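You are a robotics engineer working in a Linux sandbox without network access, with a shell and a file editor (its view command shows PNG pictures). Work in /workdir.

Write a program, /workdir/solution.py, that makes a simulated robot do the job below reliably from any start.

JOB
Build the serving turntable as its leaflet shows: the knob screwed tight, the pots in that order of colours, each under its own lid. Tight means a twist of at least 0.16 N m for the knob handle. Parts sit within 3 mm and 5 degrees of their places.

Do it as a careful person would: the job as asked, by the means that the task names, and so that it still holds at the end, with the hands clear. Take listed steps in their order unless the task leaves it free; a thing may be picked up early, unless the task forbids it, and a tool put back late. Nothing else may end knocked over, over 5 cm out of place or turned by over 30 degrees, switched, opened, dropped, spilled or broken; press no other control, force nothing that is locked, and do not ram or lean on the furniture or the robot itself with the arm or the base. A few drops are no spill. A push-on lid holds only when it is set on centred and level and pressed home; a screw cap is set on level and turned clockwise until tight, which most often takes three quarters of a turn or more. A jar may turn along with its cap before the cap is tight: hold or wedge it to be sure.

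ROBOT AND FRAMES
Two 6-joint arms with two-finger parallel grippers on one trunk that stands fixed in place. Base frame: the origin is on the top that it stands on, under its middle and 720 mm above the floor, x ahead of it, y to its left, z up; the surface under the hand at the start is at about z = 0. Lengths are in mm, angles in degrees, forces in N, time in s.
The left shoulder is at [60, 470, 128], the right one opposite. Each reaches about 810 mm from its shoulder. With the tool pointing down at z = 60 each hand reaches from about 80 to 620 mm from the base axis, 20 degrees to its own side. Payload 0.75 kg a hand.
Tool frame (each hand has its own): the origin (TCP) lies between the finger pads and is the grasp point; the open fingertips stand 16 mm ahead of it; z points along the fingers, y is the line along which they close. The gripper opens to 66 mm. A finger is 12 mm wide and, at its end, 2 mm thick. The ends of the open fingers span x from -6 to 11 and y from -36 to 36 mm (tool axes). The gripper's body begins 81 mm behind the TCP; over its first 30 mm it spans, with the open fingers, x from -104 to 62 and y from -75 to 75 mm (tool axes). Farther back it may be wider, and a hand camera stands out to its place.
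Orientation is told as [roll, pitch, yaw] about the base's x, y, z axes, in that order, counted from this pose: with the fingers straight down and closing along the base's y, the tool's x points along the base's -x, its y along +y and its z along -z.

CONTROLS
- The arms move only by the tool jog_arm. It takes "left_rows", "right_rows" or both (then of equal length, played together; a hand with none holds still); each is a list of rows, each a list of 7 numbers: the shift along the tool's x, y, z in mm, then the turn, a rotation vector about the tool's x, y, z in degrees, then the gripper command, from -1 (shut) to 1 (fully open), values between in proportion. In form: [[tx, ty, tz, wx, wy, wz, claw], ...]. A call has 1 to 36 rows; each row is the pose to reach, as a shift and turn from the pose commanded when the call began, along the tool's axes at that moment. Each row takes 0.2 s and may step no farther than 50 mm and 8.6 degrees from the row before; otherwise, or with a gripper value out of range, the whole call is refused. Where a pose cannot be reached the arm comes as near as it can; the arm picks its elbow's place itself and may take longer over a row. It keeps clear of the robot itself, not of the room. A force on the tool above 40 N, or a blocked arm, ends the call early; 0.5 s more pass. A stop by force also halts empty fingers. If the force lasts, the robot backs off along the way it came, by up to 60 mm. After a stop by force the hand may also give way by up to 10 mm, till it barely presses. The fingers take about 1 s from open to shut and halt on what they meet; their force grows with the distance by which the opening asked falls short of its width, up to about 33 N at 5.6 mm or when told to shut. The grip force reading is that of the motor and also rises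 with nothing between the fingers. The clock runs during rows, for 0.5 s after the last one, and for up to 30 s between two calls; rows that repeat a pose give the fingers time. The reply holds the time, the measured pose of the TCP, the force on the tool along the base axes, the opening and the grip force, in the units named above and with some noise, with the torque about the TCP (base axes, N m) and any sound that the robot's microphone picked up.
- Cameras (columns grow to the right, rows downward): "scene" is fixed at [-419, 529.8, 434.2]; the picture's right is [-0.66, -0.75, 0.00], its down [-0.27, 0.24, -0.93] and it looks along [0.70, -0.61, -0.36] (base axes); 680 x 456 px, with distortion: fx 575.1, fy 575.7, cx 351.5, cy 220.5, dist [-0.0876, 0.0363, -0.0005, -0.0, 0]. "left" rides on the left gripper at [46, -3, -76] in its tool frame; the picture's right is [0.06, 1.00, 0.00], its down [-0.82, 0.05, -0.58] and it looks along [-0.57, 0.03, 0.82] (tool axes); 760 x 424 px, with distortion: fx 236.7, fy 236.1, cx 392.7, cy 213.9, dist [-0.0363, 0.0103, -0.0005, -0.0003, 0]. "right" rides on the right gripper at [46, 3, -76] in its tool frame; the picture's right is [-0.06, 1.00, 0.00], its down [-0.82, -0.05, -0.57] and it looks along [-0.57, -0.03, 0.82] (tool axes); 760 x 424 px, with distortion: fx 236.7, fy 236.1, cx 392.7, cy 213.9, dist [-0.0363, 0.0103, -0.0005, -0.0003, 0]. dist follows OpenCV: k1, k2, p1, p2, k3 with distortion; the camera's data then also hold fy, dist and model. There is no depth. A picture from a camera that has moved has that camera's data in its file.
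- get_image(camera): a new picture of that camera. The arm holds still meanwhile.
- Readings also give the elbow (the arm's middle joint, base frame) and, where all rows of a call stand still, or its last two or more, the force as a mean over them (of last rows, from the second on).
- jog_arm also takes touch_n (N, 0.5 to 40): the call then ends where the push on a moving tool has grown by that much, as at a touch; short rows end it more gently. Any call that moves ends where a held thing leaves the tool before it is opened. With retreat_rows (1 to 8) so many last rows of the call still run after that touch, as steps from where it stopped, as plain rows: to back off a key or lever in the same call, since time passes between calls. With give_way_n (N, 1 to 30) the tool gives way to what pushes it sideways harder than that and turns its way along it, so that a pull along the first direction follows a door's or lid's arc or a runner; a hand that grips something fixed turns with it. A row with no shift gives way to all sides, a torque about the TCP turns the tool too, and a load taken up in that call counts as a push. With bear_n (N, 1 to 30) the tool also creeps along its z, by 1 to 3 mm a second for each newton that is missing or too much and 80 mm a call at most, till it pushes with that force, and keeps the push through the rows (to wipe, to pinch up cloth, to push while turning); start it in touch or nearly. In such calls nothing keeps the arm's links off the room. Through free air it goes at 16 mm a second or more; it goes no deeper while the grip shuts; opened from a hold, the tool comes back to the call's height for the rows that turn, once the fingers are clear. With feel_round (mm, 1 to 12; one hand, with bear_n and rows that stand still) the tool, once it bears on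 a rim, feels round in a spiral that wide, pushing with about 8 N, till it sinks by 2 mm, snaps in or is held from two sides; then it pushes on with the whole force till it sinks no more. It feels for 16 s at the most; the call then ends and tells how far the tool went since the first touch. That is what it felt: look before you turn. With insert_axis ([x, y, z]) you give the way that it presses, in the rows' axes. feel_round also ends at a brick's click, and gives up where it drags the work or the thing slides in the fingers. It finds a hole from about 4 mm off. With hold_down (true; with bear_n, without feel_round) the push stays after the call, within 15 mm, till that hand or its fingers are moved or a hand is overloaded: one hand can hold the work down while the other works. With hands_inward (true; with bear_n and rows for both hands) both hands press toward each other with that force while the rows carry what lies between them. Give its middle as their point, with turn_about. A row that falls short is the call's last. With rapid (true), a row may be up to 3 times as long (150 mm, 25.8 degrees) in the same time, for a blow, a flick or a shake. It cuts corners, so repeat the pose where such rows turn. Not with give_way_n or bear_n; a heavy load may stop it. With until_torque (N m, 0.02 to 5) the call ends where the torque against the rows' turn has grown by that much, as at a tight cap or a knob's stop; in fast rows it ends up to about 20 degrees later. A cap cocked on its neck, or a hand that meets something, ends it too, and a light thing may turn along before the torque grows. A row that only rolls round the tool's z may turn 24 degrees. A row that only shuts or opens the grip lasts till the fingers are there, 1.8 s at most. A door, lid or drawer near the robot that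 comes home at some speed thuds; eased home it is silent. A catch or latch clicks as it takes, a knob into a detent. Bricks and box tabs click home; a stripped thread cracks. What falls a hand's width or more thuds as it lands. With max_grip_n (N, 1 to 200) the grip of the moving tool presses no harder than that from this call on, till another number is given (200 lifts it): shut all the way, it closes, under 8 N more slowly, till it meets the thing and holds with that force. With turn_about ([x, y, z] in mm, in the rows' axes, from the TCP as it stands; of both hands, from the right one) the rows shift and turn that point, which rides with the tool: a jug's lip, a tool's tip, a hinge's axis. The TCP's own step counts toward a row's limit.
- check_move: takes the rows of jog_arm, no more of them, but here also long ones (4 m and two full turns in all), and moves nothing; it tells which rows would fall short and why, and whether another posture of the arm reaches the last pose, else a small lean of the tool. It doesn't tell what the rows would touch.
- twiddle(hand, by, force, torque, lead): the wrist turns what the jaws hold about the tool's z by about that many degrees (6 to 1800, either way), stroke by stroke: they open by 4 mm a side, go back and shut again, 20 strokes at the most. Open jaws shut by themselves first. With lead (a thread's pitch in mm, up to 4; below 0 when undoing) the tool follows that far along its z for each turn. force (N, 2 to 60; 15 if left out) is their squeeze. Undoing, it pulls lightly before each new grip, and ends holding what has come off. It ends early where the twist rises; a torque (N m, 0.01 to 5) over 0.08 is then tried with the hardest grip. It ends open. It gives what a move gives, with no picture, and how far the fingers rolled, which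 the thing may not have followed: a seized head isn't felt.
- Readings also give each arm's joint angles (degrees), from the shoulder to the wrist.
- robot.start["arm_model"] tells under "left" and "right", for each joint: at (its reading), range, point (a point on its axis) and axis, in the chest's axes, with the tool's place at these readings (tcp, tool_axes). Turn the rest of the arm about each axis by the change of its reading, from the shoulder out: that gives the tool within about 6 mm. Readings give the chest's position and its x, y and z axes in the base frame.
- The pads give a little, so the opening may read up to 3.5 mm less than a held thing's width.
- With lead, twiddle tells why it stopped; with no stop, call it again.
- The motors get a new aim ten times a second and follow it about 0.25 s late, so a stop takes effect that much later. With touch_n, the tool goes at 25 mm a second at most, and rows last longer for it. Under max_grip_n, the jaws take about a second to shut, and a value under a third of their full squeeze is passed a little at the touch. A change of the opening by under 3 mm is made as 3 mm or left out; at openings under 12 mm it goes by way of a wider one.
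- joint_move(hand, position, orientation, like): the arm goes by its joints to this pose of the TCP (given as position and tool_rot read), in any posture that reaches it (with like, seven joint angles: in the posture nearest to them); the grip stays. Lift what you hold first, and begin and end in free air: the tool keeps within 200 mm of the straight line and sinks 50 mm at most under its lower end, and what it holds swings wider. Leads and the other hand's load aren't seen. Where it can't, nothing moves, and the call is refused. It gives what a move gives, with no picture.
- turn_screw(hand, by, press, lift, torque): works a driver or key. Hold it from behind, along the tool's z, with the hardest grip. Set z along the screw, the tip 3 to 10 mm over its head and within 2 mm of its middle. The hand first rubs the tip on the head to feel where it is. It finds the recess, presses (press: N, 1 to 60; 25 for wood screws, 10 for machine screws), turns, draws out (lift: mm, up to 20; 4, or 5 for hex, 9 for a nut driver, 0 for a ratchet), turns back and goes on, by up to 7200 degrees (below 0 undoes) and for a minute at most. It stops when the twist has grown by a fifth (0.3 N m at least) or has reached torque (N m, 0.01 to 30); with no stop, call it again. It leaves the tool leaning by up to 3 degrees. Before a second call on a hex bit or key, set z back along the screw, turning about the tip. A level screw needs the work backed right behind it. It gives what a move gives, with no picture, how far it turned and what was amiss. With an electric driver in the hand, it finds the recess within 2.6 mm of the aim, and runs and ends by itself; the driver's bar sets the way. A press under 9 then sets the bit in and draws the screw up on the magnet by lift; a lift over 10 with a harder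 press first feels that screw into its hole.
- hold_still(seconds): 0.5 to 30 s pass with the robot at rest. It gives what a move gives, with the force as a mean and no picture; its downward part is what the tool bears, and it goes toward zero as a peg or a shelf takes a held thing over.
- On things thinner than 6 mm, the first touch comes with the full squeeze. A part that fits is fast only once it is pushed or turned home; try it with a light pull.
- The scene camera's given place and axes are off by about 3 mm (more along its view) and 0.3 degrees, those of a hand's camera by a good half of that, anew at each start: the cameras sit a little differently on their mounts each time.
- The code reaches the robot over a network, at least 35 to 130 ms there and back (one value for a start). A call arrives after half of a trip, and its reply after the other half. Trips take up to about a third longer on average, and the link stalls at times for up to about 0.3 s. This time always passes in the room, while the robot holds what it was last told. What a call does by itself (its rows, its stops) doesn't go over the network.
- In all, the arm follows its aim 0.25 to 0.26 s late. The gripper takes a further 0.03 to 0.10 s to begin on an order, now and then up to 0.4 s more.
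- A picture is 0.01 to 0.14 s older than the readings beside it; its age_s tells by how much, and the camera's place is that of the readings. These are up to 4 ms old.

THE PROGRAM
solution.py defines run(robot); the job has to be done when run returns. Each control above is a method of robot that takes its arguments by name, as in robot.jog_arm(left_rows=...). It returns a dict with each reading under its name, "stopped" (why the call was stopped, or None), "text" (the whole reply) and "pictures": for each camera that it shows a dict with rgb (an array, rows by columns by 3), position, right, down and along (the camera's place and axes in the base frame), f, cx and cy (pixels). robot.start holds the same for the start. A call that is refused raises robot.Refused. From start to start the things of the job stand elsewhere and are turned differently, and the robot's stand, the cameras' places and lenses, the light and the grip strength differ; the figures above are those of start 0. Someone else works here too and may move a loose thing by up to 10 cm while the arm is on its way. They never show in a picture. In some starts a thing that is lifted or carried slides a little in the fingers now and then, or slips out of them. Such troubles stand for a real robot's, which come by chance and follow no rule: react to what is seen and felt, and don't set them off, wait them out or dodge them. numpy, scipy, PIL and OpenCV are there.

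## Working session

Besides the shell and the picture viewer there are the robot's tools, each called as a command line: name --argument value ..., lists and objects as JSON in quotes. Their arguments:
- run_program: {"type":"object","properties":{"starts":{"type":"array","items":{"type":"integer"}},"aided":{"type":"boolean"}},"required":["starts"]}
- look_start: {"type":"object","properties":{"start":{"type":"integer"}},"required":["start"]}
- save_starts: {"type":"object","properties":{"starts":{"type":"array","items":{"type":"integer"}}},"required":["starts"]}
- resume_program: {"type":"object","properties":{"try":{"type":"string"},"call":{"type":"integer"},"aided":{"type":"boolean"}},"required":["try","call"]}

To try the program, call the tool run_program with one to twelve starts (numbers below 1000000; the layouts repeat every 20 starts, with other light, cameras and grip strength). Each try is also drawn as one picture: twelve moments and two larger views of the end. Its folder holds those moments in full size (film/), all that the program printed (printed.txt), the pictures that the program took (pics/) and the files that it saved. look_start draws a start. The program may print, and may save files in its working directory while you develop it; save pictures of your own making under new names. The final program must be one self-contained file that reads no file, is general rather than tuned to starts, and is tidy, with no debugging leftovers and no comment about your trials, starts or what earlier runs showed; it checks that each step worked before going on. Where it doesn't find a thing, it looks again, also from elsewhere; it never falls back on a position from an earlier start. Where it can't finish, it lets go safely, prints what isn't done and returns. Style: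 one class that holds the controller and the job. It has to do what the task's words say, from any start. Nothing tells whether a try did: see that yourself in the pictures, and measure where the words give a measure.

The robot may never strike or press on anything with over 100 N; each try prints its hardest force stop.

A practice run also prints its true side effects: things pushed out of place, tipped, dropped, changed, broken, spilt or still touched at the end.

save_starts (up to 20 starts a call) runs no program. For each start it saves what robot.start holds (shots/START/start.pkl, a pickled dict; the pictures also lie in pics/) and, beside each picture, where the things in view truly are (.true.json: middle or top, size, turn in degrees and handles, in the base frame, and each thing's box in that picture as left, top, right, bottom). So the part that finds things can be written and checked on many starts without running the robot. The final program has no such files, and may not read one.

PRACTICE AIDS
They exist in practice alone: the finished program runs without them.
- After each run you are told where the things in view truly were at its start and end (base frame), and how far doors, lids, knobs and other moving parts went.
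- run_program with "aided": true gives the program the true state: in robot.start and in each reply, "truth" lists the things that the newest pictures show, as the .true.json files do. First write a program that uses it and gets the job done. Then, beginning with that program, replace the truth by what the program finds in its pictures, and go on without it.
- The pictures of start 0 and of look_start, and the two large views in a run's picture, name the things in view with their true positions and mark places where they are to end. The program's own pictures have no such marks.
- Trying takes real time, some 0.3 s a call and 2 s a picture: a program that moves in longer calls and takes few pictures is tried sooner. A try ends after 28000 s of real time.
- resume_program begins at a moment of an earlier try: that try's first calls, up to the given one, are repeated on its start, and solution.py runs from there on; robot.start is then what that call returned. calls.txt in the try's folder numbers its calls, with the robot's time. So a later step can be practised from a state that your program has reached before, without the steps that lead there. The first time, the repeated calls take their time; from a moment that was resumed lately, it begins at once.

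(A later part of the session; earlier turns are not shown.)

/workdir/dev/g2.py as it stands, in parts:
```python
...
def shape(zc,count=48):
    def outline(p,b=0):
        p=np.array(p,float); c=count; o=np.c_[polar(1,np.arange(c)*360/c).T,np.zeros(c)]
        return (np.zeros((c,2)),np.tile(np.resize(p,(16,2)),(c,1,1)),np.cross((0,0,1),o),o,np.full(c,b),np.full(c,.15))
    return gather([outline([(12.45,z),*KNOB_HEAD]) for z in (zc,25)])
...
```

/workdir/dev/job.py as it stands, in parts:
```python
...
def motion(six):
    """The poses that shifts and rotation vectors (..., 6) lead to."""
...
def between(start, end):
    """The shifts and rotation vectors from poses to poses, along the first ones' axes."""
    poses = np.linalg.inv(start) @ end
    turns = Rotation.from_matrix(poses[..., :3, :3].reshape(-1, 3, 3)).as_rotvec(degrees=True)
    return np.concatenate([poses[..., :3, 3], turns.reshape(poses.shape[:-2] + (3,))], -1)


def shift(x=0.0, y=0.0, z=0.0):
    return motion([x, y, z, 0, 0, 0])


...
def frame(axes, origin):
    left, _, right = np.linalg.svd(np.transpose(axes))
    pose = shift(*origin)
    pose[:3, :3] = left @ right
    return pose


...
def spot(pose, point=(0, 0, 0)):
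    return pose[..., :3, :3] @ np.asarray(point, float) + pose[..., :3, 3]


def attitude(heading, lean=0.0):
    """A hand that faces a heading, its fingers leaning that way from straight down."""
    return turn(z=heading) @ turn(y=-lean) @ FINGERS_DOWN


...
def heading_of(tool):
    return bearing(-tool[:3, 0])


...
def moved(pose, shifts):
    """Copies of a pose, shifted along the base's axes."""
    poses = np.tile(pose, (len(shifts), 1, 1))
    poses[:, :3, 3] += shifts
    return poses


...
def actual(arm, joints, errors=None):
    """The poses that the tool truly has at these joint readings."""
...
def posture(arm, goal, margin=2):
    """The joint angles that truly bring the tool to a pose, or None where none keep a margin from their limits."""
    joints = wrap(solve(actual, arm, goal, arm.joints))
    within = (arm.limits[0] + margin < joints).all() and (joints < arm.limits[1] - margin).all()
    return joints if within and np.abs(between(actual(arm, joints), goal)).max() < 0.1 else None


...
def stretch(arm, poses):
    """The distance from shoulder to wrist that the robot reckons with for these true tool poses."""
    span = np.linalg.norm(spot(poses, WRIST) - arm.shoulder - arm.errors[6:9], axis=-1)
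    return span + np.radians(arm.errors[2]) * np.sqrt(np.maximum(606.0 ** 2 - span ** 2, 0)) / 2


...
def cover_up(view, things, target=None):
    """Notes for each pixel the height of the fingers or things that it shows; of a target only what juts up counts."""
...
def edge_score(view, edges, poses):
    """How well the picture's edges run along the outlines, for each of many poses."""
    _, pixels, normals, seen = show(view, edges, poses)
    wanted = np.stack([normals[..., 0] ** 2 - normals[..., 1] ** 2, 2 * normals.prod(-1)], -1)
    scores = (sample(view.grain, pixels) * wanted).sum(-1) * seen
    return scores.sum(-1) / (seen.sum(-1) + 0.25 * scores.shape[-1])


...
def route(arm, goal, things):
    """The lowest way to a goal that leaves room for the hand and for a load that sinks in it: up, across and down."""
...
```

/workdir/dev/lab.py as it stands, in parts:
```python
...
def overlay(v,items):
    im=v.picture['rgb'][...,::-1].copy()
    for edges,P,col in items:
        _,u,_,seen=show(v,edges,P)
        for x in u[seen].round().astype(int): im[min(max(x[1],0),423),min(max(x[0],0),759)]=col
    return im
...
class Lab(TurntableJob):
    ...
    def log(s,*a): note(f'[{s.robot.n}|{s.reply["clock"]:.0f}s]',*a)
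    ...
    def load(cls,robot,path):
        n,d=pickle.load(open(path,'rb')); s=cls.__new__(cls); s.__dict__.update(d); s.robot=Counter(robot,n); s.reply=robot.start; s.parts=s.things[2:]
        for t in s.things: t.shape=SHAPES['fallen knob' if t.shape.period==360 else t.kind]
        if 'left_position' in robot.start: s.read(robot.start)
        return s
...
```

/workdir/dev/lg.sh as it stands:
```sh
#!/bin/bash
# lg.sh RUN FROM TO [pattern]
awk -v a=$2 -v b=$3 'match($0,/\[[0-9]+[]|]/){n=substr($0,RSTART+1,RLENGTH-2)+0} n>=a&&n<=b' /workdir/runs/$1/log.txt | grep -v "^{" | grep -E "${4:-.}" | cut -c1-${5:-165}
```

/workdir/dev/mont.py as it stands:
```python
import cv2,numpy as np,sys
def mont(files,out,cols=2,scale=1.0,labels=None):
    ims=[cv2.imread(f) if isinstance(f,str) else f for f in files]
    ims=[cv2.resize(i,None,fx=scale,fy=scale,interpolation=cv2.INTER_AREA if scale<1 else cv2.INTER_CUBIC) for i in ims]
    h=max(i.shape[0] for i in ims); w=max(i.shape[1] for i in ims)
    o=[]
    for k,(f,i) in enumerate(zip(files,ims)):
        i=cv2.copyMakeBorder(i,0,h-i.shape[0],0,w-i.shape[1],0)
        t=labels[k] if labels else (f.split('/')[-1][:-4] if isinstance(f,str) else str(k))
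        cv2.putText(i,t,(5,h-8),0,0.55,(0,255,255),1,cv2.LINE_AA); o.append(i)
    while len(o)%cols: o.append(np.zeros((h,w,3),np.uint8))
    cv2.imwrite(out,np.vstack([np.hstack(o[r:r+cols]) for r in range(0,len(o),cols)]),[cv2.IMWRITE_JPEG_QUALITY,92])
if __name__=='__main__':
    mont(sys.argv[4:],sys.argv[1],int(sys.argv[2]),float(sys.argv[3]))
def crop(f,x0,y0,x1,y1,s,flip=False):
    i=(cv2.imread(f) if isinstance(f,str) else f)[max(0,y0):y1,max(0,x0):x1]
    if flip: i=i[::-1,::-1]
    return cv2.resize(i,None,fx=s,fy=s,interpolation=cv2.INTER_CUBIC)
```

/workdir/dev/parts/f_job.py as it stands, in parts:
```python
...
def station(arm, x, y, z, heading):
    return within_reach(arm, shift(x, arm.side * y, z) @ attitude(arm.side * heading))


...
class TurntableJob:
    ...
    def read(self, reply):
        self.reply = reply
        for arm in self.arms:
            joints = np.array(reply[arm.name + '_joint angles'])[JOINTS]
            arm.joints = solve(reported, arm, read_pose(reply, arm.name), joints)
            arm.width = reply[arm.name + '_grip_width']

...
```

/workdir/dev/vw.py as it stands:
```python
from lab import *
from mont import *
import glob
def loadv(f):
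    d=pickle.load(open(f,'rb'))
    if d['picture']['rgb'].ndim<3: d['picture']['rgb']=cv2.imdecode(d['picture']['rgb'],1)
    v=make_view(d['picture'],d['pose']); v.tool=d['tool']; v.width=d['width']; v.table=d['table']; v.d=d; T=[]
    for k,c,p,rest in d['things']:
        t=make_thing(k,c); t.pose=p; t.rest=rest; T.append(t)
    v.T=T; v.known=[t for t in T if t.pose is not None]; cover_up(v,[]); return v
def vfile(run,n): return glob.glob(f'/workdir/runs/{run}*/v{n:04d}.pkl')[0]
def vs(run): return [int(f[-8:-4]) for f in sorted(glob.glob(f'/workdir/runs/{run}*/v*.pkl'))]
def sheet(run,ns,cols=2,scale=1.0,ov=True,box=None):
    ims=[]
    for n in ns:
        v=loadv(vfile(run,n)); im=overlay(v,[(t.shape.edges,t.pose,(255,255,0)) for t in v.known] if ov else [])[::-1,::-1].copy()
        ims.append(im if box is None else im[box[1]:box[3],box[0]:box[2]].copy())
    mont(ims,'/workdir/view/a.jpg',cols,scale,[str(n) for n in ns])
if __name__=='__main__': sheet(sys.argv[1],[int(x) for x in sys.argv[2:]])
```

run_program --starts '[2015,2018,2019,2020,2021,2022,2023,2024]'

```text
start 2015: the program ran to its end; ended at 801 s after 565 calls; force stops 0; side effects: none; picture: runs/050_start2015/film.png
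truly, at the start (base frame, mm): turntable base middle [322.0, 6.0, 50.0], turned -95.0 degrees; steel ball middle [22.0, 326.0, 21.0], turned -62.0 degrees; steel ball middle [46.0, 280.0, 21.0], turned -62.0 degrees; steel ball middle [71.0, 235.0, 21.0], turned -62.0 degrees; steel ball middle [96.0, 189.0, 21.0], turned -62.0 degrees; steel ball middle [120.0, 143.0, 21.0], turned -62.0 degrees; steel ball middle [145.0, 97.0, 21.0], turned -62.0 degrees; platter middle [338.0, 277.0, 22.0], turned -78.0 degrees; relish pot middle [397.0, -153.0, 21.0], turned -87.0 degrees; pot lid middle [198.0, -389.0, 16.0], turned -92.0 degrees; relish pot middle [488.0, -187.0, 21.0], turned -94.0 degrees; pot lid middle [133.0, -150.0, 16.0], turned -95.0 degrees; relish pot middle [295.0, -182.0, 21.0], turned -94.0 degrees; pot lid middle [297.0, -378.0, 16.0], turned -126.0 degrees; relish pot middle [499.0, -291.0, 21.0], turned -64.0 degrees; pot lid middle [168.0, -246.0, 16.0], turned -89.0 degrees
truly, at the end (base frame, mm): turntable base middle [318.0, -1.0, 50.0], turned 79.0 degrees; platter middle [318.0, 0.0, 64.0], turned 148.0 degrees; relish pot middle [245.0, 19.0, 73.0], turned 135.0 degrees; pot lid middle [245.0, 19.0, 102.0], turned 142.0 degrees; relish pot middle [277.0, -66.0, 73.0], turned 21.0 degrees; pot lid middle [278.0, -66.0, 102.0], turned -110.0 degrees; relish pot middle [368.0, -60.0, 73.0], turned -3.0 degrees; pot lid middle [368.0, -60.0, 102.0], turned -93.0 degrees; relish pot middle [391.0, 27.0, 73.0], turned 72.0 degrees; pot lid middle [391.0, 27.0, 102.0], turned 129.0 degrees; relish pot middle [314.0, 76.0, 73.0], turned 151.0 degrees; pot lid middle [314.0, 76.0, 102.0], turned 138.0 degrees; knob handle middle [318.0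, -1.0, 114.0], turned 16.0 degrees; rosette middle [280.0, 530.0, 8.0], turned -90.0 degrees; rosette middle [220.0, 530.0, 8.0], turned -90.0 degrees; rosette middle [340.0, 530.0, 8.0], turned -90.0 degrees
The turntable is built.

start 2018: the program ran to its end; ended at 812 s after 544 calls; force stops 0; side effects: none; picture: runs/050_start2018/film.png
truly, at the start (base frame, mm): turntable base middle [340.0, -5.0, 50.0], turned -86.0 degrees; steel ball middle [195.0, 325.0, 21.0], turned -89.0 degrees; steel ball middle [196.0, 274.0, 21.0], turned -89.0 degrees; steel ball middle [197.0, 222.0, 21.0], turned -89.0 degrees; steel ball middle [198.0, 170.0, 21.0], turned -89.0 degrees; steel ball middle [199.0, 118.0, 21.0], turned -89.0 degrees; steel ball middle [199.0, 66.0, 21.0], turned -89.0 degrees; platter middle [360.0, 259.0, 22.0], turned -86.0 degrees; relish pot middle [405.0, -162.0, 21.0], turned -72.0 degrees; pot lid middle [125.0, -256.0, 16.0], turned -99.0 degrees; relish pot middle [526.0, -174.0, 21.0], turned -80.0 degrees; pot lid middle [117.0, -96.0, 16.0], turned -52.0 degrees; relish pot middle [302.0, -159.0, 21.0], turned -97.0 degrees; pot lid middle [323.0, -394.0, 16.0], turned -104.0 degrees; relish pot middle [484.0, -274.0, 21.0], turned -97.0 degrees; pot lid middle [219.0, -263.0, 16.0], turned -108.0 degrees
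truly, at the end (base frame, mm): turntable base middle [336.0, -13.0, 50.0], turned -111.0 degrees; platter middle [336.0, -13.0, 64.0], turned -140.0 degrees; relish pot middle [409.0, 17.0, 73.0], turned 33.0 degrees; pot lid middle [409.0, 17.0, 102.0], turned 19.0 degrees; relish pot middle [331.0, 65.0, 73.0], turned 45.0 degrees; pot lid middle [331.0, 64.0, 102.0], turned 50.0 degrees; relish pot middle [262.0, 6.0, 73.0], turned -155.0 degrees; pot lid middle [262.0, 5.0, 102.0], turned -53.0 degrees; relish pot middle [297.0, -77.0, 73.0], turned -67.0 degrees; pot lid middle [297.0, -78.0, 102.0], turned -102.0 degrees; relish pot middle [387.0, -70.0, 73.0], turned -10.0 degrees; pot lid middle [387.0, -70.0, 102.0], turned 79.0 degrees; knob handle middle [336.0, -13.0, 114.0], turned 160.0 degrees; ball block middle [197.0, 195.0, 8.0], turned -89.0 degrees; ceiling leaflet middle [589.0, 590.0, 133.0], turned -90.0 degrees
[398] Setback: the blue pot has shifted in the fingers
The turntable is built.

start 2019: the program ran to its end; ended at 894 s after 575 calls; force stops 0; side effects: none; picture: runs/050_start2019/film.png
truly, at the start (base frame, mm): turntable base middle [367.0, 16.0, 50.0], turned -97.0 degrees; steel ball middle [197.0, 242.0, 21.0], turned -106.0 degrees; steel ball middle [183.0, 192.0, 21.0], turned -106.0 degrees; steel ball middle [169.0, 142.0, 21.0], turned -106.0 degrees; steel ball middle [155.0, 92.0, 21.0], turned -106.0 degrees; steel ball middle [141.0, 42.0, 21.0], turned -106.0 degrees; platter middle [370.0, 259.0, 22.0], turned -90.0 degrees; relish pot middle [418.0, -165.0, 21.0], turned -88.0 degrees; pot lid middle [172.0, -358.0, 16.0], turned -122.0 degrees; relish pot middle [490.0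, -170.0, 21.0], turned -90.0 degrees; pot lid middle [232.0, -155.0, 16.0], turned -72.0 degrees; relish pot middle [342.0, -148.0, 21.0], turned -89.0 degrees; pot lid middle [265.0, -350.0, 16.0], turned -110.0 degrees; relish pot middle [533.0, -270.0, 21.0], turned -71.0 degrees; pot lid middle [118.0, -145.0, 16.0], turned -120.0 degrees; relish pot middle [396.0, -281.0, 21.0], turned -114.0 degrees
truly, at the end (base frame, mm): turntable base middle [305.0, -3.0, 50.0], turned -105.0 degrees; platter middle [306.0, -4.0, 64.0], turned -69.0 degrees; relish pot middle [302.0, 74.0, 73.0], turned 100.0 degrees; pot lid middle [302.0, 74.0, 102.0], turned 21.0 degrees; relish pot middle [232.0, 17.0, 73.0], turned 28.0 degrees; pot lid middle [232.0, 17.0, 102.0], turned -63.0 degrees; relish pot middle [264.0, -67.0, 73.0], turned -131.0 degrees; pot lid middle [264.0, -67.0, 102.0], turned -79.0 degrees; relish pot middle [355.0, -61.0, 73.0], turned -6.0 degrees; pot lid middle [355.0, -60.0, 102.0], turned 13.0 degrees; relish pot middle [377.0, 25.0, 73.0], turned 54.0 degrees; pot lid middle [377.0, 25.0, 102.0], turned 78.0 degrees; knob handle middle [305.0, -3.0, 114.0], turned -158.0 degrees; rosette middle [280.0, 530.0, 8.0], turned -90.0 degrees; rosette middle [220.0, 530.0, 8.0], turned -90.0 degrees; rosette middle [340.0, 530.0, 8.0], turned -90.0 degrees
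[184] Setback: the platter has shifted in the fingers
The turntable is built.

start 2020: the program ran to its end; ended at 808 s after 570 calls; force stops 0; side effects: none; picture: runs/050_start2020/film.png
truly, at the start (base frame, mm): turntable base middle [356.0, -89.0, 50.0], turned -83.0 degrees; steel ball middle [147.0, 332.0, 21.0], turned -87.0 degrees; steel ball middle [150.0, 280.0, 21.0], turned -87.0 degrees; steel ball middle [153.0, 228.0, 21.0], turned -87.0 degrees; steel ball middle [156.0, 176.0, 21.0], turned -87.0 degrees; steel ball middle [159.0, 124.0, 21.0], turned -87.0 degrees; steel ball middle [162.0, 72.0, 21.0], turned -87.0 degrees; platter middle [353.0, 186.0, 22.0], turned -89.0 degrees; relish pot middle [394.0, -267.0, 21.0], turned -108.0 degrees; pot lid middle [119.0, -331.0, 16.0], turned -123.0 degrees; relish pot middle [551.0, -261.0, 21.0], turned -115.0 degrees; pot lid middle [147.0, -180.0, 16.0], turned -119.0 degrees; relish pot middle [295.0, -285.0, 21.0], turned -97.0 degrees; pot lid middle [296.0, -471.0, 16.0], turned -117.0 degrees; relish pot middle [522.0, -397.0, 21.0], turned -111.0 degrees; pot lid middle [217.0, -317.0, 16.0], turned -87.0 degrees
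truly, at the end (base frame, mm): turntable base middle [356.0, -89.0, 50.0], turned -83.0 degrees; platter middle [355.0, -91.0, 64.0], turned -105.0 degrees; relish pot middle [397.0, -24.0, 73.0], turned -178.0 degrees; pot lid middle [397.0, -24.0, 102.0], turned 164.0 degrees; relish pot middle [308.0, -29.0, 73.0], turned 15.0 degrees; pot lid middle [308.0, -29.0, 102.0], turned 158.0 degrees; relish pot middle [284.0, -117.0, 73.0], turned -75.0 degrees; pot lid middle [283.0, -118.0, 102.0], turned -140.0 degrees; relish pot middle [358.0, -166.0, 73.0], turned -77.0 degrees; pot lid middle [358.0, -167.0, 102.0], turned -160.0 degrees; relish pot middle [431.0, -109.0, 73.0], turned -76.0 degrees; pot lid middle [431.0, -110.0, 102.0], turned -65.0 degrees; knob handle middle [356.0, -89.0, 114.0], turned -134.0 degrees; rosette middle [280.0, 430.0, 8.0], turned -90.0 degrees; rosette middle [220.0, 430.0, 8.0], turned -90.0 degrees; rosette middle [340.0, 430.0, 8.0], turned -90.0 degrees
[4] Setback: the left hand finds no clear way
The turntable is built.

start 2021: the program ran to its end; ended at 835 s after 554 calls; force stops 0; side effects: none; picture: runs/050_start2021/film.png
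truly, at the start (base frame, mm): turntable base middle [343.0, -9.0, 50.0], turned -100.0 degrees; steel ball middle [148.0, 328.0, 21.0], turned -84.0 degrees; steel ball middle [153.0, 276.0, 21.0], turned -84.0 degrees; steel ball middle [159.0, 225.0, 21.0], turned -84.0 degrees; steel ball middle [164.0, 173.0, 21.0], turned -84.0 degrees; steel ball middle [170.0, 121.0, 21.0], turned -84.0 degrees; steel ball middle [176.0, 70.0, 21.0], turned -84.0 degrees; platter middle [357.0, 283.0, 22.0], turned -97.0 degrees; relish pot middle [410.0, -177.0, 21.0], turned -81.0 degrees; pot lid middle [154.0, -366.0, 16.0], turned -86.0 degrees; relish pot middle [536.0, -142.0, 21.0], turned -73.0 degrees; pot lid middle [154.0, -120.0, 16.0], turned -97.0 degrees; relish pot middle [323.0, -178.0, 21.0], turned -81.0 degrees; pot lid middle [375.0, -346.0, 16.0], turned -98.0 degrees; relish pot middle [504.0, -266.0, 21.0], turned -91.0 degrees; pot lid middle [177.0, -230.0, 16.0], turned -60.0 degrees
truly, at the end (base frame, mm): turntable base middle [333.0, -11.0, 50.0], turned -100.0 degrees; platter middle [332.0, -11.0, 64.0], turned -135.0 degrees; relish pot middle [402.0, 25.0, 73.0], turned 94.0 degrees; pot lid middle [402.0, 25.0, 102.0], turned 102.0 degrees; relish pot middle [321.0, 66.0, 73.0], turned 111.0 degrees; pot lid middle [321.0, 66.0, 102.0], turned 105.0 degrees; relish pot middle [258.0, 3.0, 73.0], turned -116.0 degrees; pot lid middle [258.0, 2.0, 102.0], turned 148.0 degrees; relish pot middle [298.0, -79.0, 73.0], turned -70.0 degrees; pot lid middle [298.0, -80.0, 102.0], turned -65.0 degrees; relish pot middle [387.0, -65.0, 73.0], turned -136.0 degrees; pot lid middle [386.0, -65.0, 102.0], turned -67.0 degrees; knob handle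 middle [333.0, -11.0, 114.0], turned 74.0 degrees; rosette middle [280.0, 530.0, 8.0], turned -90.0 degrees; rosette middle [220.0, 530.0, 8.0], turned -90.0 degrees; ceiling beam middle [320.0, 591.0, 15.0], turned 0.0 degrees
The turntable is built.

start 2022: the program ran to its end; ended at 820 s after 585 calls; force stops 0; side effects: none; picture: runs/050_start2022/film.png
truly, at the start (base frame, mm): turntable base middle [317.0, -62.0, 50.0], turned -90.0 degrees; steel ball middle [166.0, 349.0, 21.0], turned -88.0 degrees; steel ball middle [168.0, 297.0, 21.0], turned -88.0 degrees; steel ball middle [169.0, 245.0, 21.0], turned -88.0 degrees; steel ball middle [170.0, 193.0, 21.0], turned -88.0 degrees; steel ball middle [172.0, 141.0, 21.0], turned -88.0 degrees; steel ball middle [173.0, 89.0, 21.0], turned -88.0 degrees; platter middle [346.0, 252.0, 22.0], turned -78.0 degrees; relish pot middle [403.0, -227.0, 21.0], turned -107.0 degrees; pot lid middle [97.0, -290.0, 16.0], turned -112.0 degrees; relish pot middle [508.0, -231.0, 21.0], turned -89.0 degrees; pot lid middle [145.0, -124.0, 16.0], turned -67.0 degrees; relish pot middle [296.0, -218.0, 21.0], turned -83.0 degrees; pot lid middle [348.0, -412.0, 16.0], turned -113.0 degrees; relish pot middle [522.0, -345.0, 21.0], turned -78.0 degrees; pot lid middle [219.0, -350.0, 16.0], turned -104.0 degrees
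truly, at the end (base frame, mm): turntable base middle [317.0, -62.0, 50.0], turned -90.0 degrees; platter middle [316.0, -60.0, 64.0], turned 116.0 degrees; relish pot middle [326.0, -138.0, 73.0], turned -130.0 degrees; pot lid middle [327.0, -138.0, 102.0], turned 152.0 degrees; relish pot middle [393.0, -75.0, 73.0], turned 133.0 degrees; pot lid middle [392.0, -75.0, 102.0], turned -73.0 degrees; relish pot middle [354.0, 7.0, 73.0], turned 138.0 degrees; pot lid middle [355.0, 7.0, 102.0], turned -127.0 degrees; relish pot middle [264.0, -5.0, 73.0], turned -178.0 degrees; pot lid middle [265.0, -5.0, 102.0], turned -145.0 degrees; relish pot middle [247.0, -94.0, 73.0], turned 137.0 degrees; pot lid middle [248.0, -94.0, 102.0], turned -145.0 degrees; knob handle middle [317.0, -62.0, 114.0], turned -129.0 degrees; rosette middle [280.0, 480.0, 8.0], turned -90.0 degrees; rosette middle [220.0, 480.0, 8.0], turned -90.0 degrees; rosette middle [340.0, 480.0, 8.0], turned -90.0 degrees
The turntable is built.

start 2023: the program ran to its end; ended at 801 s after 521 calls; force stops 0; side effects: none; picture: runs/050_start2023/film.png
truly, at the start (base frame, mm): turntable base middle [351.0, -13.0, 50.0], turned -93.0 degrees; steel ball middle [189.0, 362.0, 21.0], turned -93.0 degrees; steel ball middle [186.0, 310.0, 21.0], turned -93.0 degrees; steel ball middle [184.0, 258.0, 21.0], turned -93.0 degrees; steel ball middle [181.0, 206.0, 21.0], turned -93.0 degrees; steel ball middle [178.0, 154.0, 21.0], turned -93.0 degrees; steel ball middle [176.0, 102.0, 21.0], turned -93.0 degrees; platter middle [352.0, 272.0, 22.0], turned -82.0 degrees; relish pot middle [411.0, -179.0, 21.0], turned -99.0 degrees; pot lid middle [111.0, -326.0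, 16.0], turned -105.0 degrees; relish pot middle [500.0, -179.0, 21.0], turned -95.0 degrees; pot lid middle [190.0, -109.0, 16.0], turned -85.0 degrees; relish pot middle [326.0, -176.0, 21.0], turned -94.0 degrees; pot lid middle [238.0, -375.0, 16.0], turned -105.0 degrees; relish pot middle [590.0, -197.0, 21.0], turned -115.0 degrees; pot lid middle [231.0, -272.0, 16.0], turned -85.0 degrees
truly, at the end (base frame, mm): turntable base middle [341.0, -24.0, 50.0], turned -173.0 degrees; platter middle [340.0, -23.0, 64.0], turned 161.0 degrees; relish pot middle [405.0, 20.0, 73.0], turned 167.0 degrees; pot lid middle [405.0, 21.0, 102.0], turned 129.0 degrees; relish pot middle [319.0, 50.0, 73.0], turned 119.0 degrees; pot lid middle [319.0, 50.0, 102.0], turned 163.0 degrees; relish pot middle [265.0, -21.0, 73.0], turned -119.0 degrees; pot lid middle [265.0, -21.0, 102.0], turned 153.0 degrees; relish pot middle [317.0, -96.0, 73.0], turned -110.0 degrees; pot lid middle [317.0, -96.0, 102.0], turned -78.0 degrees; relish pot middle [403.0, -70.0, 73.0], turned -110.0 degrees; pot lid middle [403.0, -70.0, 102.0], turned -79.0 degrees; knob handle middle [341.0, -24.0, 114.0], turned -61.0 degrees; rosette middle [280.0, 530.0, 8.0], turned -90.0 degrees; rosette middle [220.0, 530.0, 8.0], turned -90.0 degrees; rosette middle [340.0, 530.0, 8.0], turned -90.0 degrees
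The turntable is built.

start 2024: the program ran to its end; ended at 811 s after 536 calls; force stops 0; side effects: none; picture: runs/050_start2024/film.png
truly, at the start (base frame, mm): turntable base middle [341.0, -70.0, 50.0], turned -89.0 degrees; steel ball middle [168.0, 356.0, 21.0], turned -83.0 degrees; steel ball middle [174.0, 304.0, 21.0], turned -83.0 degrees; steel ball middle [180.0, 252.0, 21.0], turned -83.0 degrees; steel ball middle [186.0, 201.0, 21.0], turned -83.0 degrees; steel ball middle [192.0, 149.0, 21.0], turned -83.0 degrees; steel ball middle [198.0, 97.0, 21.0], turned -83.0 degrees; platter middle [359.0, 209.0, 22.0], turned -85.0 degrees; relish pot middle [395.0, -224.0, 21.0], turned -73.0 degrees; pot lid middle [200.0, -405.0, 16.0], turned -112.0 degrees; relish pot middle [490.0, -220.0, 21.0], turned -90.0 degrees; pot lid middle [92.0, -113.0, 16.0], turned -92.0 degrees; relish pot middle [304.0, -220.0, 21.0], turned -97.0 degrees; pot lid middle [384.0, -421.0, 16.0], turned -121.0 degrees; relish pot middle [507.0, -294.0, 21.0], turned -89.0 degrees; pot lid middle [219.0, -243.0, 16.0], turned -121.0 degrees
truly, at the end (base frame, mm): turntable base middle [270.0, -27.0, 50.0], turned -97.0 degrees; platter middle [270.0, -25.0, 64.0], turned 121.0 degrees; relish pot middle [287.0, -101.0, 73.0], turned -134.0 degrees; pot lid middle [287.0, -100.0, 102.0], turned -153.0 degrees; relish pot middle [348.0, -34.0, 73.0], turned 145.0 degrees; pot lid middle [348.0, -35.0, 102.0], turned -111.0 degrees; relish pot middle [302.0, 44.0, 73.0], turned 143.0 degrees; pot lid middle [303.0, 45.0, 102.0], turned -128.0 degrees; relish pot middle [213.0, 25.0, 73.0], turned -126.0 degrees; pot lid middle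 [213.0, 26.0, 102.0], turned -177.0 degrees; relish pot middle [204.0, -65.0, 73.0], turned 132.0 degrees; pot lid middle [204.0, -64.0, 102.0], turned -133.0 degrees; knob handle middle [270.0, -27.0, 114.0], turned -156.0 degrees; rosette middle [280.0, 480.0, 8.0], turned -90.0 degrees; rosette middle [220.0, 480.0, 8.0], turned -90.0 degrees; ceiling beam middle [320.0, 541.0, 15.0], turned 0.0 degrees
The turntable is built.
```

```bash
cd /workdir/dev && python dg.py 050 | cut -c1-330
```

```text
050_start2015 | 108:search 66
   ins ['391:green pot s1'] refused 0 []
   twist . . . . . . . * |50 0.22 True j6 16 z 139 ff 20.0 |36  False j6 52 z 138 ff 19.9
   grip []
050_start2018 | 68:search 26 ; 398:!the blue pot has shifted in the fingers ; 411:search 3
   ins ['382:blue pot s2 FAIL', '392:blue pot s2 FAIL'] refused 0 []
   twist . . . . . . . * |50 0.22 True j6 8 z 138 ff 20.4 |28  False j6 37 z 137 ff 20.9
   grip ['381:blue pot[0.0, -3.3, -4.8, 1.1, 0.1]']
050_start2019 | 76:search 34 ; 184:!the platter has shifted in the fingers ; 193:search 3
   ins ['246:knob s1', '510:white lid s1'] refused 0 []
   twist . . . . . . . * |50 0.22 True j6 4 z 137 ff 31.6 |24  False j6 27 z 137 ff 32.1
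   grip []
050_start2020 | 4:!the left hand finds no clear way ; 90:search 45
   ins [] refused 0 []
   twist . . . . . . . * |50 0.22 True j6 2 z 136 ff 33.4 |22  False j6 23 z 136 ff 33.0
   grip []
050_start2021 | 81:search 39
   ins [] refused 7 ['470', '476']
   twist . . . . . . . * |50 0.22 True j6 3 z 138 ff 24.9 |23  False j6 27 z 137 ff 25.1
   grip []
050_start2022 | 78:search 36
   ins [] refused 0 []
   twist . . . . . . . * |50 0.22 True j6 4 z 138 ff 29.6 |24  False j6 28 z 138 ff 29.8
   grip []
050_start2023 | 84:search 42
   ins ['209:platter s1', '229:knob s1'] refused 0 []
   twist . . . . . . . * |50 0.22 True j6 5 z 139 ff 33.1 |25  False j6 28 z 139 ff 33.3
   grip []
050_start2024 | 96:search 36
   ins [] refused 0 []
   twist . . . . . . . * |50 0.22 True j6 9 z 138 ff 26.8 |29  False j6 38 z 138 ff 27.4
   grip []
```

```bash
cd /workdir/dev; cat ../solution.py; head -12 /workdir/runs/050_start2020/log.txt | cut -c1-200; echo; ./lg.sh 050_start2018 372 420 'blue pot|down|spiral|inserted|width|platter' 150 | grep -v none$; echo; ./lg.sh 050_start2019 174 205 'platter|width' 150
```

```text
import sys; sys.path.insert(0,'/workdir/dev')
import lab
def run(robot): lab.full(robot)
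=== STEP 0 placed 0 real 0
[4|4s] SETBACK the left hand finds no clear way
=== STEP 5 placed 0 real 4
[10|10s] look left [269.3  69.7 228.8]
[10|10s]   FIND base [ 354.6 -107.     6.4] seen 0.77 sup 0.88 like 0.61 tilt 3.2
[13|12s] look left [315.4 -13.7 185.2]
[13|12s]   see base [353.2 -83.3   1. ] seen 1.43 sup 0.91 like 0.62 tilt 0.7 d=[ 0.7 -0.3  1. ]
[16|16s] look left [313.3 -12.7 170.3]
[16|16s]   see base [352.7 -88.6   0.7] seen 1.34 sup 0.93 like 0.56 tilt 0.3 d=[-0.5 -0.5  0.7]
[19|20s] look left [312.3 -13.8 169.3]
[19|20s]   see base [352.6 -88.   -0.5] seen 1.25 sup 0.92 like 0.63 tilt 0.2 d=[ 0.1  1.2 -0.5]
[22|23s] look left [293.7  25.1 138.5]

[372|546s]   see platter [332.1 -15.6  41.9] seen 0.56 sup 0.87 like 0.58 tilt 0.3 d=[-0.2  0.2 -0.1]
[375|550s]   see blue pot [ 520.6 -179.1   -0.3] seen 0.97 sup 0.83 like 0.74 tilt 0.1 d=[ 0.   0.1 -0.3]
[376|553s] shut on blue pot lean 10 j6 -68 in tool [ 4.1 -0.7 -1.1]
[377|554s]   width 54.6
[381|560s]   grip blue pot [ 0.  -3.3 -4.8  1.1  0.1  0. ] sup 0.53 w 54.3
[381|560s]   see platter [331.6 -15.5  42.1] seen 0.43 sup 0.86 like 0.36 tilt 0.2 d=[-0.5  0.1  0.1]
[382|562s] insert blue pot at [387.9 -62.5 102.1] err [ 0.2 -0.7 12.8] rot [-0.1  0.1  0. ] w 54.3 F [1.0, 2.0, 1.3] T [-0.13, 0.12, -0.03]
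[383|563s]     down at [389.2 -62.1  96.4] err [ 1.5 -0.3  7.1] rot [ 0.1 -0.2 -0.1] w 54.3 F [3.0, 0.8, 9.7] T [-0.09, 0.23, 0.04]
[384|571s]     spiral at [389.7 -62.2  95.9] err [ 2.  -0.4  6.6] rot [ 0.3 -0.2  0.1] w 54.3 F [1.4, -0.6, 0.1] T [0.14, 0.0, 0.01]
[385|578s]     spiral at [390.  -61.4  95.1] err [2.3 0.4 5.8] rot [-0.  -0.  -0.1] w 54.3 F [-0.3, -1.2, -0.9] T [0.0, -0.14, 0.03]
[385|578s]   inserted False
[388|580s]   grip blue pot [ 0.1 -0.4  1.   1.4  0.1  0. ] sup 0.52 w 54.3
[388|580s]   see platter [332.  -15.7  42. ] seen 0.47 sup 0.83 like 0.29 tilt 0.2 d=[ 0.4 -0.1  0. ]
[392|586s] insert blue pot at [389.3 -57.6 101.9] err [ 0.1  0.  13.9] rot [-0.2 -0.   0. ] w 54.3 F [7.5, 9.0, -0.5] T [-0.02, -0.05, 0.03]
[393|587s]     down at [389.8 -58.7  94.8] err [ 0.6 -1.1  6.8] rot [-0.1 -0.2 -0. ] w 54.5 F [1.9, -0.5, 14.6] T [-0.31, 0.39, 0.1]
[394|594s]     spiral at [390.6 -58.   95.3] err [ 1.4 -0.4  7.3] rot [ 0.2 -0.1 -0.2] w 54.5 F [4.1, 4.5, 2.1] T [-0.22, 0.1, 0.04]
[395|602s]     spiral at [391.3 -57.2  94.8] err [2.1 0.4 6.8] rot [ 0.3 -0.2  0. ] w 54.5 F [8.3, 7.2, 0.9] T [-0.19, 0.09, 0.06]
[395|602s]   inserted False
[398|604s] SETBACK the blue pot has shifted in the fingers
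[411|622s]   see platter [331.8 -13.2  40.3] seen 0.39 sup 0.92 like 0.50 tilt 0.3 d=[-0.2  2.5 -1.7]
[411|622s]   see blue pot [ 520.8 -173.6   -0. ] seen 1.00 sup 0.82 like 0.84 tilt 0.1 d=[ 0.2  5.5 -0. ]
[414|626s]   see blue pot [ 520.8 -173.5   -0.4] seen 0.97 sup 0.85 like 0.75 tilt 0.1 d=[-0.   0.1 -0.4]
[415|628s] shut on blue pot lean 10 j6 -69 in tool [ 3.8 -0.3 -0.9]
[416|630s]   width 54.3
[420|635s]   grip blue pot [-0.3  0.2  2.7  0.1  0.3 -0. ] sup 0.76 w 54.3
[420|635s]   see platter [331.9 -15.5  42.2] seen 0.41 sup 0.76 like 0.22 tilt 0.2 d=[-0.2  0.1  0.2]

[178|244s]   see platter [377.3 259.3  -0. ] seen 1.17 sup 0.84 like 0.58 tilt 0.1 d=[ 0.4  0.1 -0. ]
[179|247s] shut on platter lean 10 j6 6 in tool [3.8 0.6 0.8]
[180|248s]   width 37.5
[184|254s] SETBACK the platter has shifted in the fingers
[193|269s]   see platter [378.7 260.    0.1] seen 1.71 sup 0.90 like 0.69 tilt 0.1 d=[1.5 0.7 0.1]
[200|277s]   see platter [378.7 259.9   0.1] seen 1.16 sup 0.81 like 0.57 tilt 0.0 d=[-0.  -0.1  0.1]
[202|281s] shut on platter lean 10 j6 -31 in tool [ 5.  -0.4  0.9]
[203|282s]   width 37.2
```

```bash
cd /workdir/dev && head -8 /workdir/runs/050_start2020/calls.txt; python - <<'E'
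from vw import *
ims=[]
for r,n in (('050_start2018',381),('050_start2018',398),('050_start2019',184),('044_start2014',488)):
    v=loadv(vfile(r,n)); t=[t for t in v.T if t.name==v.d['held']][0]
    ims.append(overlay(v,[(t.shape.edges,t.pose,(255,255,0))])[::-1,::-1].copy())
mont(ims,'/workdir/view/a.jpg',2,1.0,['a','b','c','d'])
n,d=pickle.load(open('/workdir/runs/050_start2020/ck_0.pkl','rb')); a=d['left']
print(a.joints,spot(actual(a,a.joints)),route(a,station(a,*LOOKOUTS[0]),[]) is None, posture(a,actual(a,a.joints),-3), stretch(a,actual(a,a.joints)))
E
```

```text
1 0.9 s joint_move
2 1.6 s joint_move
3 1.7 s check_move
4 4.1 s jog_arm
5 5.6 s jog_arm
6 6.4 s joint_move
7 7.2 s joint_move
8 7.2 s check_move
[ 64.3  49.6  15.6   0.1 116.8  64.3] [290.7  -9.9 203.6] False [ 64.3  49.6  15.6   0.1 116.8  64.3] 605.5444698619174
```

View /workdir/view/a.jpg

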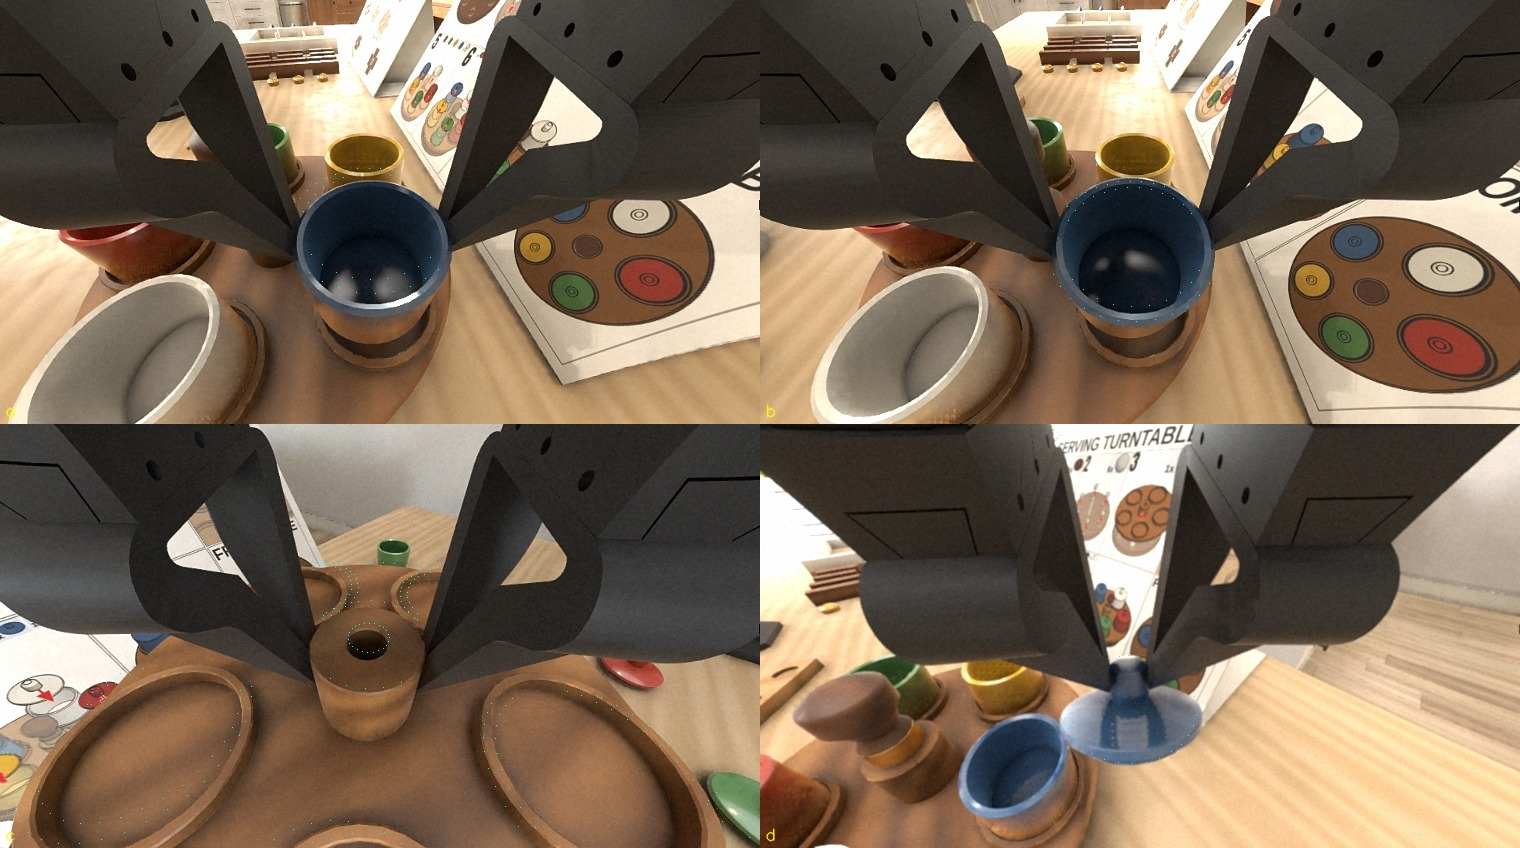

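```bash
cd /workdir/dev && nproc && cat > t26.py <<'E'
from vw import *
import re,multiprocessing as mp
def cases():
    out=[]
    for d in sorted(glob.glob('/workdir/runs/0[3-5]*')):
        if int(d[14:17]) not in (34,36,43,44,46,50): continue
        L=open(d+'/log.txt').read().split('\n')
        for l in L:
            m=re.match(r'\[(\d+)\|\d+s\]\s+(grip |SETBACK .* has shifted)',l)
            if m: out.append((d[14:],int(m[1])))
    return out
def multi(view,thing,heights,slide,tilt,k=4):
    shifts = np.array([along * view.tool[:3, 0] + (0, 0, height) for height in np.arange(*heights, 0.5)
                       for along in np.arange(-3 * slide, 3 * slide + 0.1, 0.6)])
    poses = moved(thing.pose, shifts)
    scores = edge_score(view, thing.shape.edges, poses) - 0.004 * np.linalg.norm(shifts, axis=1)
    spread = (slide, slide, max(slide, 1), tilt, tilt, 5); R=[]
    for _ in range(k):
        i=scores.argmax()
        for w in ((4,4,4,3,3,2,2),(2,2,2,2)):
            r=fit(view, thing.shape.edges, poses[i], spread, w); r.s0=scores[i]; r.es=edge_score(view,thing.shape.edges,r.pose[None])[0]; R.append(r)
        scores[np.linalg.norm(shifts-shifts[i],axis=1)<2.5]=-1
    return R
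def one(c):
    v=loadv(vfile(*c)); t=[t for t in v.T if t.name==v.d['held']][0]
    sink,slide,tilt=GRASPS[t.kind].slack; cover_up(v,[t],t)
    return c,t.name,[(r.support,r.s0,r.es,between(v.tool,r.pose)[:3]-between(v.tool,t.pose)[:3],between(t.pose,r.pose)[3:]) for r in multi(v,t,(-sink,3),slide,tilt)]
if __name__=='__main__':
    R=mp.Pool(4).map(one,cases()); pickle.dump(R,open('grips.pkl','wb')); print(len(R))
    for kind in ('pot','lid','platter'):
        X=np.array([[r[2][0][0],*r[2][0][3]] for r in R if r[1].endswith(kind)]); print(kind,len(X)); print(np.percentile(X*(100,1,1,1),[0,2,10,50,90,98,100],axis=0).T)
    for c,n,r in R:
        if r[0][0]<.56 or abs(r[0][3][1])>1.6 or max(x[0] for x in r)>r[0][0]+.12: print(c,n,' | '.join(f'{x[0]:.2f} {x[2]:.2f} {x[3]}' for x in r[:2]+[max(r,key=lambda x:x[0])]))
E
OMP_NUM_THREADS=1 python t26.py
```

```text
2
305
pot 141
[[40.1 50.7 60.8 78.2 88.5 91.7 93.2]
 [-1.6 -0.8 -0.4  0.1  0.6  1.3  4.1]
 [-1.4 -0.7 -0.3  0.   0.3  0.7  1.1]
 [-4.1 -2.4 -1.5 -0.6  0.5  2.1 14.1]]
lid 136
[[36.8 68.6 74.8 83.6 88.5 89.  89. ]
 [-4.4 -1.  -0.6 -0.1  0.5  0.9  1.2]
 [-0.8 -0.5 -0.3  0.   0.4  0.5  0.8]
 [-3.2 -2.2 -1.4 -0.7  0.1  1.6  8.4]]
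platter 28
[[32.1 46.  63.  68.6 75.8 78.6 78.8]
 [-1.4 -1.2 -0.9 -0.2  0.8  1.8  2.8]
 [-0.1 -0.1  0.   0.3  0.5  0.7  0.9]
 [-1.6 -1.5 -1.2 -0.4  1.   5.4  8.8]]
('034_start2005', 356) green pot 0.73 0.46 [-0.4 -0.2 -0.8] | 0.77 0.47 [-0.5 -0.2 -0.7] | 0.88 0.46 [-0.8 -0.2 -0.4]
('036_start2002', 436) white pot 0.75 0.43 [-0.2  0.  -0.4] | 0.87 0.44 [-0.2  0.  -0.4] | 0.87 0.44 [-0.2  0.  -0.4]
('043_start2008', 380) red pot 0.56 0.43 [-0.6  0.2 -0.7] | 0.61 0.44 [ 0.  -0.2 -0.5] | 0.61 0.44 [ 0.  -0.2 -0.5]
('043_start2009', 356) red pot 0.51 0.42 [ 0.5 -0.5  0.3] | 0.51 0.42 [ 0.2 -0.8  0.5] | 0.51 0.42 [ 0.5 -0.5  0.3]
('043_start2009', 381) white pot 0.65 0.42 [-0.1 -0.6  1. ] | 0.81 0.44 [-0.3 -0.3 -0.1] | 0.81 0.44 [-0.3 -0.3 -0.1]
('044_start2010', 508) blue lid 0.75 0.50 [-0.3 -0.  -1.1] | 0.88 0.50 [-0.3 -0.  -0.8] | 0.88 0.50 [-0.3 -0.  -0.8]
('044_start2011', 552) green lid 0.67 0.37 [-1.   0.2  1.1] | 0.67 0.37 [-1.   0.2  1.1] | 0.88 0.44 [-0.4  0.3 -4.8]
('044_start2011', 579) yellow lid 0.72 0.39 [-0.6  0.4  0.8] | 0.67 0.39 [-0.7  0.4  0.7] | 0.84 0.39 [-0.7  0.3 -0.7]
('044_start2013', 363) red pot 0.51 0.46 [ 0.7 -0.4  0.2] | 0.61 0.46 [ 0.5 -0.1 -0.3] | 0.61 0.46 [ 0.5 -0.1 -0.3]
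('044_start2014', 488) blue lid 0.37 0.25 [ 0.6 -0.8 -2.9] | 0.37 0.25 [ 0.6 -0.6 -2.3] | 0.44 0.19 [-0.  -1.   4.9]
('044_start2019', 354) yellow pot 0.40 0.30 [ 1.7  0.2 -1.1] | 0.43 0.30 [ 1.6  0.3 -1.1] | 0.45 0.31 [ 2.4  0.3 -1.8]
('050_start2018', 381) blue pot 0.53 0.43 [4.1 0.1 4.2] | 0.55 0.42 [4.1 0.1 4.2] | 0.62 0.36 [ 1.  -0.1  7.5]
('050_start2018', 388) blue pot 0.52 0.40 [ 0.2 -0.1 -1.1] | 0.50 0.40 [ 0.4  0.  -1.3] | 0.58 0.38 [-3.  -0.3  2.4]
('050_start2018', 398) blue pot 0.43 0.37 [-1.6 -0.1  0.4] | 0.44 0.35 [-0.6 -0.7 -0.7] | 0.60 0.33 [-4.2 -0.6  3.1]
('050_start2019', 184) platter 0.32 0.21 [1.  0.4 2.4] | 0.31 0.21 [1.1 0.4 2.3] | 0.42 0.21 [ 5.8 -0.9  3.6]
('050_start2020', 412) blue pot 0.55 0.45 [-0.4  0.3 -1.9] | 0.62 0.46 [-0.2  0.5 -1.9] | 0.62 0.46 [-0.2  0.5 -1.9]
('050_start2020', 445) white pot 0.63 0.42 [-0.1 -0.7  0.4] | 0.89 0.45 [ 0.   0.4 -0.6] | 0.89 0.45 [ 0.   0.4 -0.6]
```

```bash
cd /workdir/dev && cat > t27.py <<'E'
from t26 import *
def find_held(view, thing, sink, slide, tilt, k=3):
    changes = np.array([(x,0,z,0,s,0) for x in np.arange(-4,4.1,1.) for z in np.arange(-3,sink,1.) for s in np.arange(-24,24.1,2)])
    pivot=frame(view.tool[:3,:3].T, spot(thing.pose,(0,0,GRASPS[thing.kind].height)))
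    pivot=shift(*spot(pivot))@attitude(heading_of(view.tool))
    poses = pivot@motion(changes)@np.linalg.inv(pivot)@thing.pose
    scores = np.concatenate([edge_score(view, thing.shape.edges, p) for p in np.array_split(poses,20)]) - 0.004 * np.linalg.norm(changes*(1,1,1,0,.7,0), axis=1)
    R=[]
    for _ in range(k):
        i=scores.argmax()
        r=fit(view, thing.shape.edges, poses[i], (slide,slide,slide,tilt,tilt,5), (3,3,2,2,2)); r.es=edge_score(view,thing.shape.edges,r.pose[None])[0]
        R.append((r.support,scores[i],r.es,changes[i][[0,2,4]],between(pivot,r.pose@np.linalg.inv(thing.pose)@pivot)[:5]))
        scores[np.linalg.norm((changes-changes[i])*(1,1,1,0,.5,0),axis=1)<3]=-1
    return R
def one(c):
    v=loadv(vfile(*c)); t=[t for t in v.T if t.name==v.d['held']][0]
    sink,slide,tilt=GRASPS[t.kind].slack; cover_up(v,[t],t); t0=time.time()
    return c,t.name,find_held(v,t,sink,slide,max(tilt,1.5)),time.time()-t0
if __name__=='__main__':
    for c in [('044_start2014', 488),('044_start2019', 354),('050_start2018', 381),('050_start2018', 398),('050_start2019', 184),('044_start2011', 552),('043_start2009', 356),('050_start2020', 412),('043_start2007',462),('044_start2014',396)]:
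        c,n,r,t=one(c); print(c,n,'%.1fs'%t)
        for x in r: print(f'     {x[0]:.2f} {x[1]:.2f} {x[2]:.2f} {x[3]} {x[4]}')
E
OMP_NUM_THREADS=1 python t27.py
```

```text
('044_start2014', 488) blue lid 0.0s
     0.66 0.38 0.45 [ 1.  1. 22.] [ 1.4  0.7 -0.2  1.  20.4]
     0.74 0.36 0.46 [ 1.  0. 16.] [ 1.3  0.8 -0.   1.  19.3]
     0.78 0.33 0.46 [ 0.  3. 18.] [ 1.1  0.8  0.3  1.  19.7]
('044_start2019', 354) yellow pot 0.1s
     0.79 0.44 0.48 [-1. -1.  8.] [-1.3  0.1 -1.1 -0.1  8. ]
     0.83 0.43 0.48 [-3.  1.  6.] [-1.8  0.1 -0.6 -0.1  7.6]
     0.79 0.41 0.48 [ 1. -3. 10.] [-1.1  0.1 -1.3 -0.1  8.3]
('050_start2018', 381) blue pot 0.1s
     0.74 0.44 0.46 [ 2.  7. -6.] [ 2.2  0.   6.4  0.  -4.9]
     0.60 0.39 0.45 [ 4.  5. -2.] [ 2.9  0.2  6.1 -0.6 -2.8]
     0.78 0.39 0.47 [  0.   9. -10.] [ 1.3  0.1  7.6 -0.  -6.9]
('050_start2018', 398) blue pot 0.1s
     0.78 0.43 0.47 [-1.  1. -8.] [-1.6 -0.3  1.9 -0.6 -9.5]
     0.80 0.43 0.48 [ -2.   3. -12.] [ -2.1  -0.3   2.5  -0.9 -11.5]
     0.52 0.37 0.42 [ 1. -1. -2.] [-0.1 -0.3  0.3  0.1 -4.8]
('050_start2019', 184) platter 1.3s
     0.31 0.17 0.20 [1. 2. 0.] [ 1.2  0.4  2.1  0.3 -0.3]
     0.30 0.15 0.17 [4. 0. 0.] [ 3.7  0.3 -0.8  0.1  0.2]
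     0.31 0.14 0.18 [3. 5. 2.] [4.  0.5 5.5 0.3 1.5]
('044_start2011', 552) green lid 0.0s
     0.79 0.41 0.44 [ 0. -3. -2.] [-0.1  0.7 -4.5  0.7 -1.3]
     0.70 0.40 0.43 [ 1. -1. -6.] [ 0.5  0.3 -1.9  1.2 -5.2]
     0.72 0.38 0.40 [-1. -1.  2.] [-1.4  0.8 -0.5  2.6  2.8]
('043_start2009', 356) red pot 0.1s
     0.53 0.43 0.43 [ 1. -1.  2.] [ 0.8  0.1 -0.8  0.5  1.9]
     0.55 0.41 0.42 [ 0.  1. -2.] [ 0.  -0.4  0.9  1.3 -1. ]
     0.54 0.37 0.40 [-3.  2.  4.] [-2.7  0.4  1.8  1.4  4.1]
('050_start2020', 412) blue pot 0.1s
     0.56 0.44 0.45 [ 0. -2.  0.] [-0.4  0.5 -1.9  1.2 -0.9]
     0.62 0.43 0.45 [-1.  0. -6.] [-0.8  0.4 -0.8  0.1 -4.5]
     0.58 0.37 0.43 [ -1.   1. -12.] [-1.1  0.3 -0.  -0.2 -8.2]
('043_start2007', 462) white lid 0.0s
     0.87 0.43 0.48 [-2. -2. -8.] [ -1.    0.5  -1.4   0.8 -10.9]
     0.87 0.43 0.48 [ -1.   0. -12.] [ -0.4   0.4  -0.6   0.7 -13.1]
     0.87 0.42 0.48 [  1.   1. -18.] [  0.6   0.4   0.2   0.5 -16.3]
('044_start2014', 396) white pot 0.1s
     0.75 0.41 0.49 [-1. 15. -2.] [-0.9  0.3 14.5 -0.4 -1.6]
     0.75 0.40 0.48 [ 0. 13.  2.] [-0.8  0.3 14.1 -0.3 -1. ]
     0.71 0.39 0.49 [-2. 17. -6.] [-1.1  0.3 14.8 -0.3 -2.3]
```

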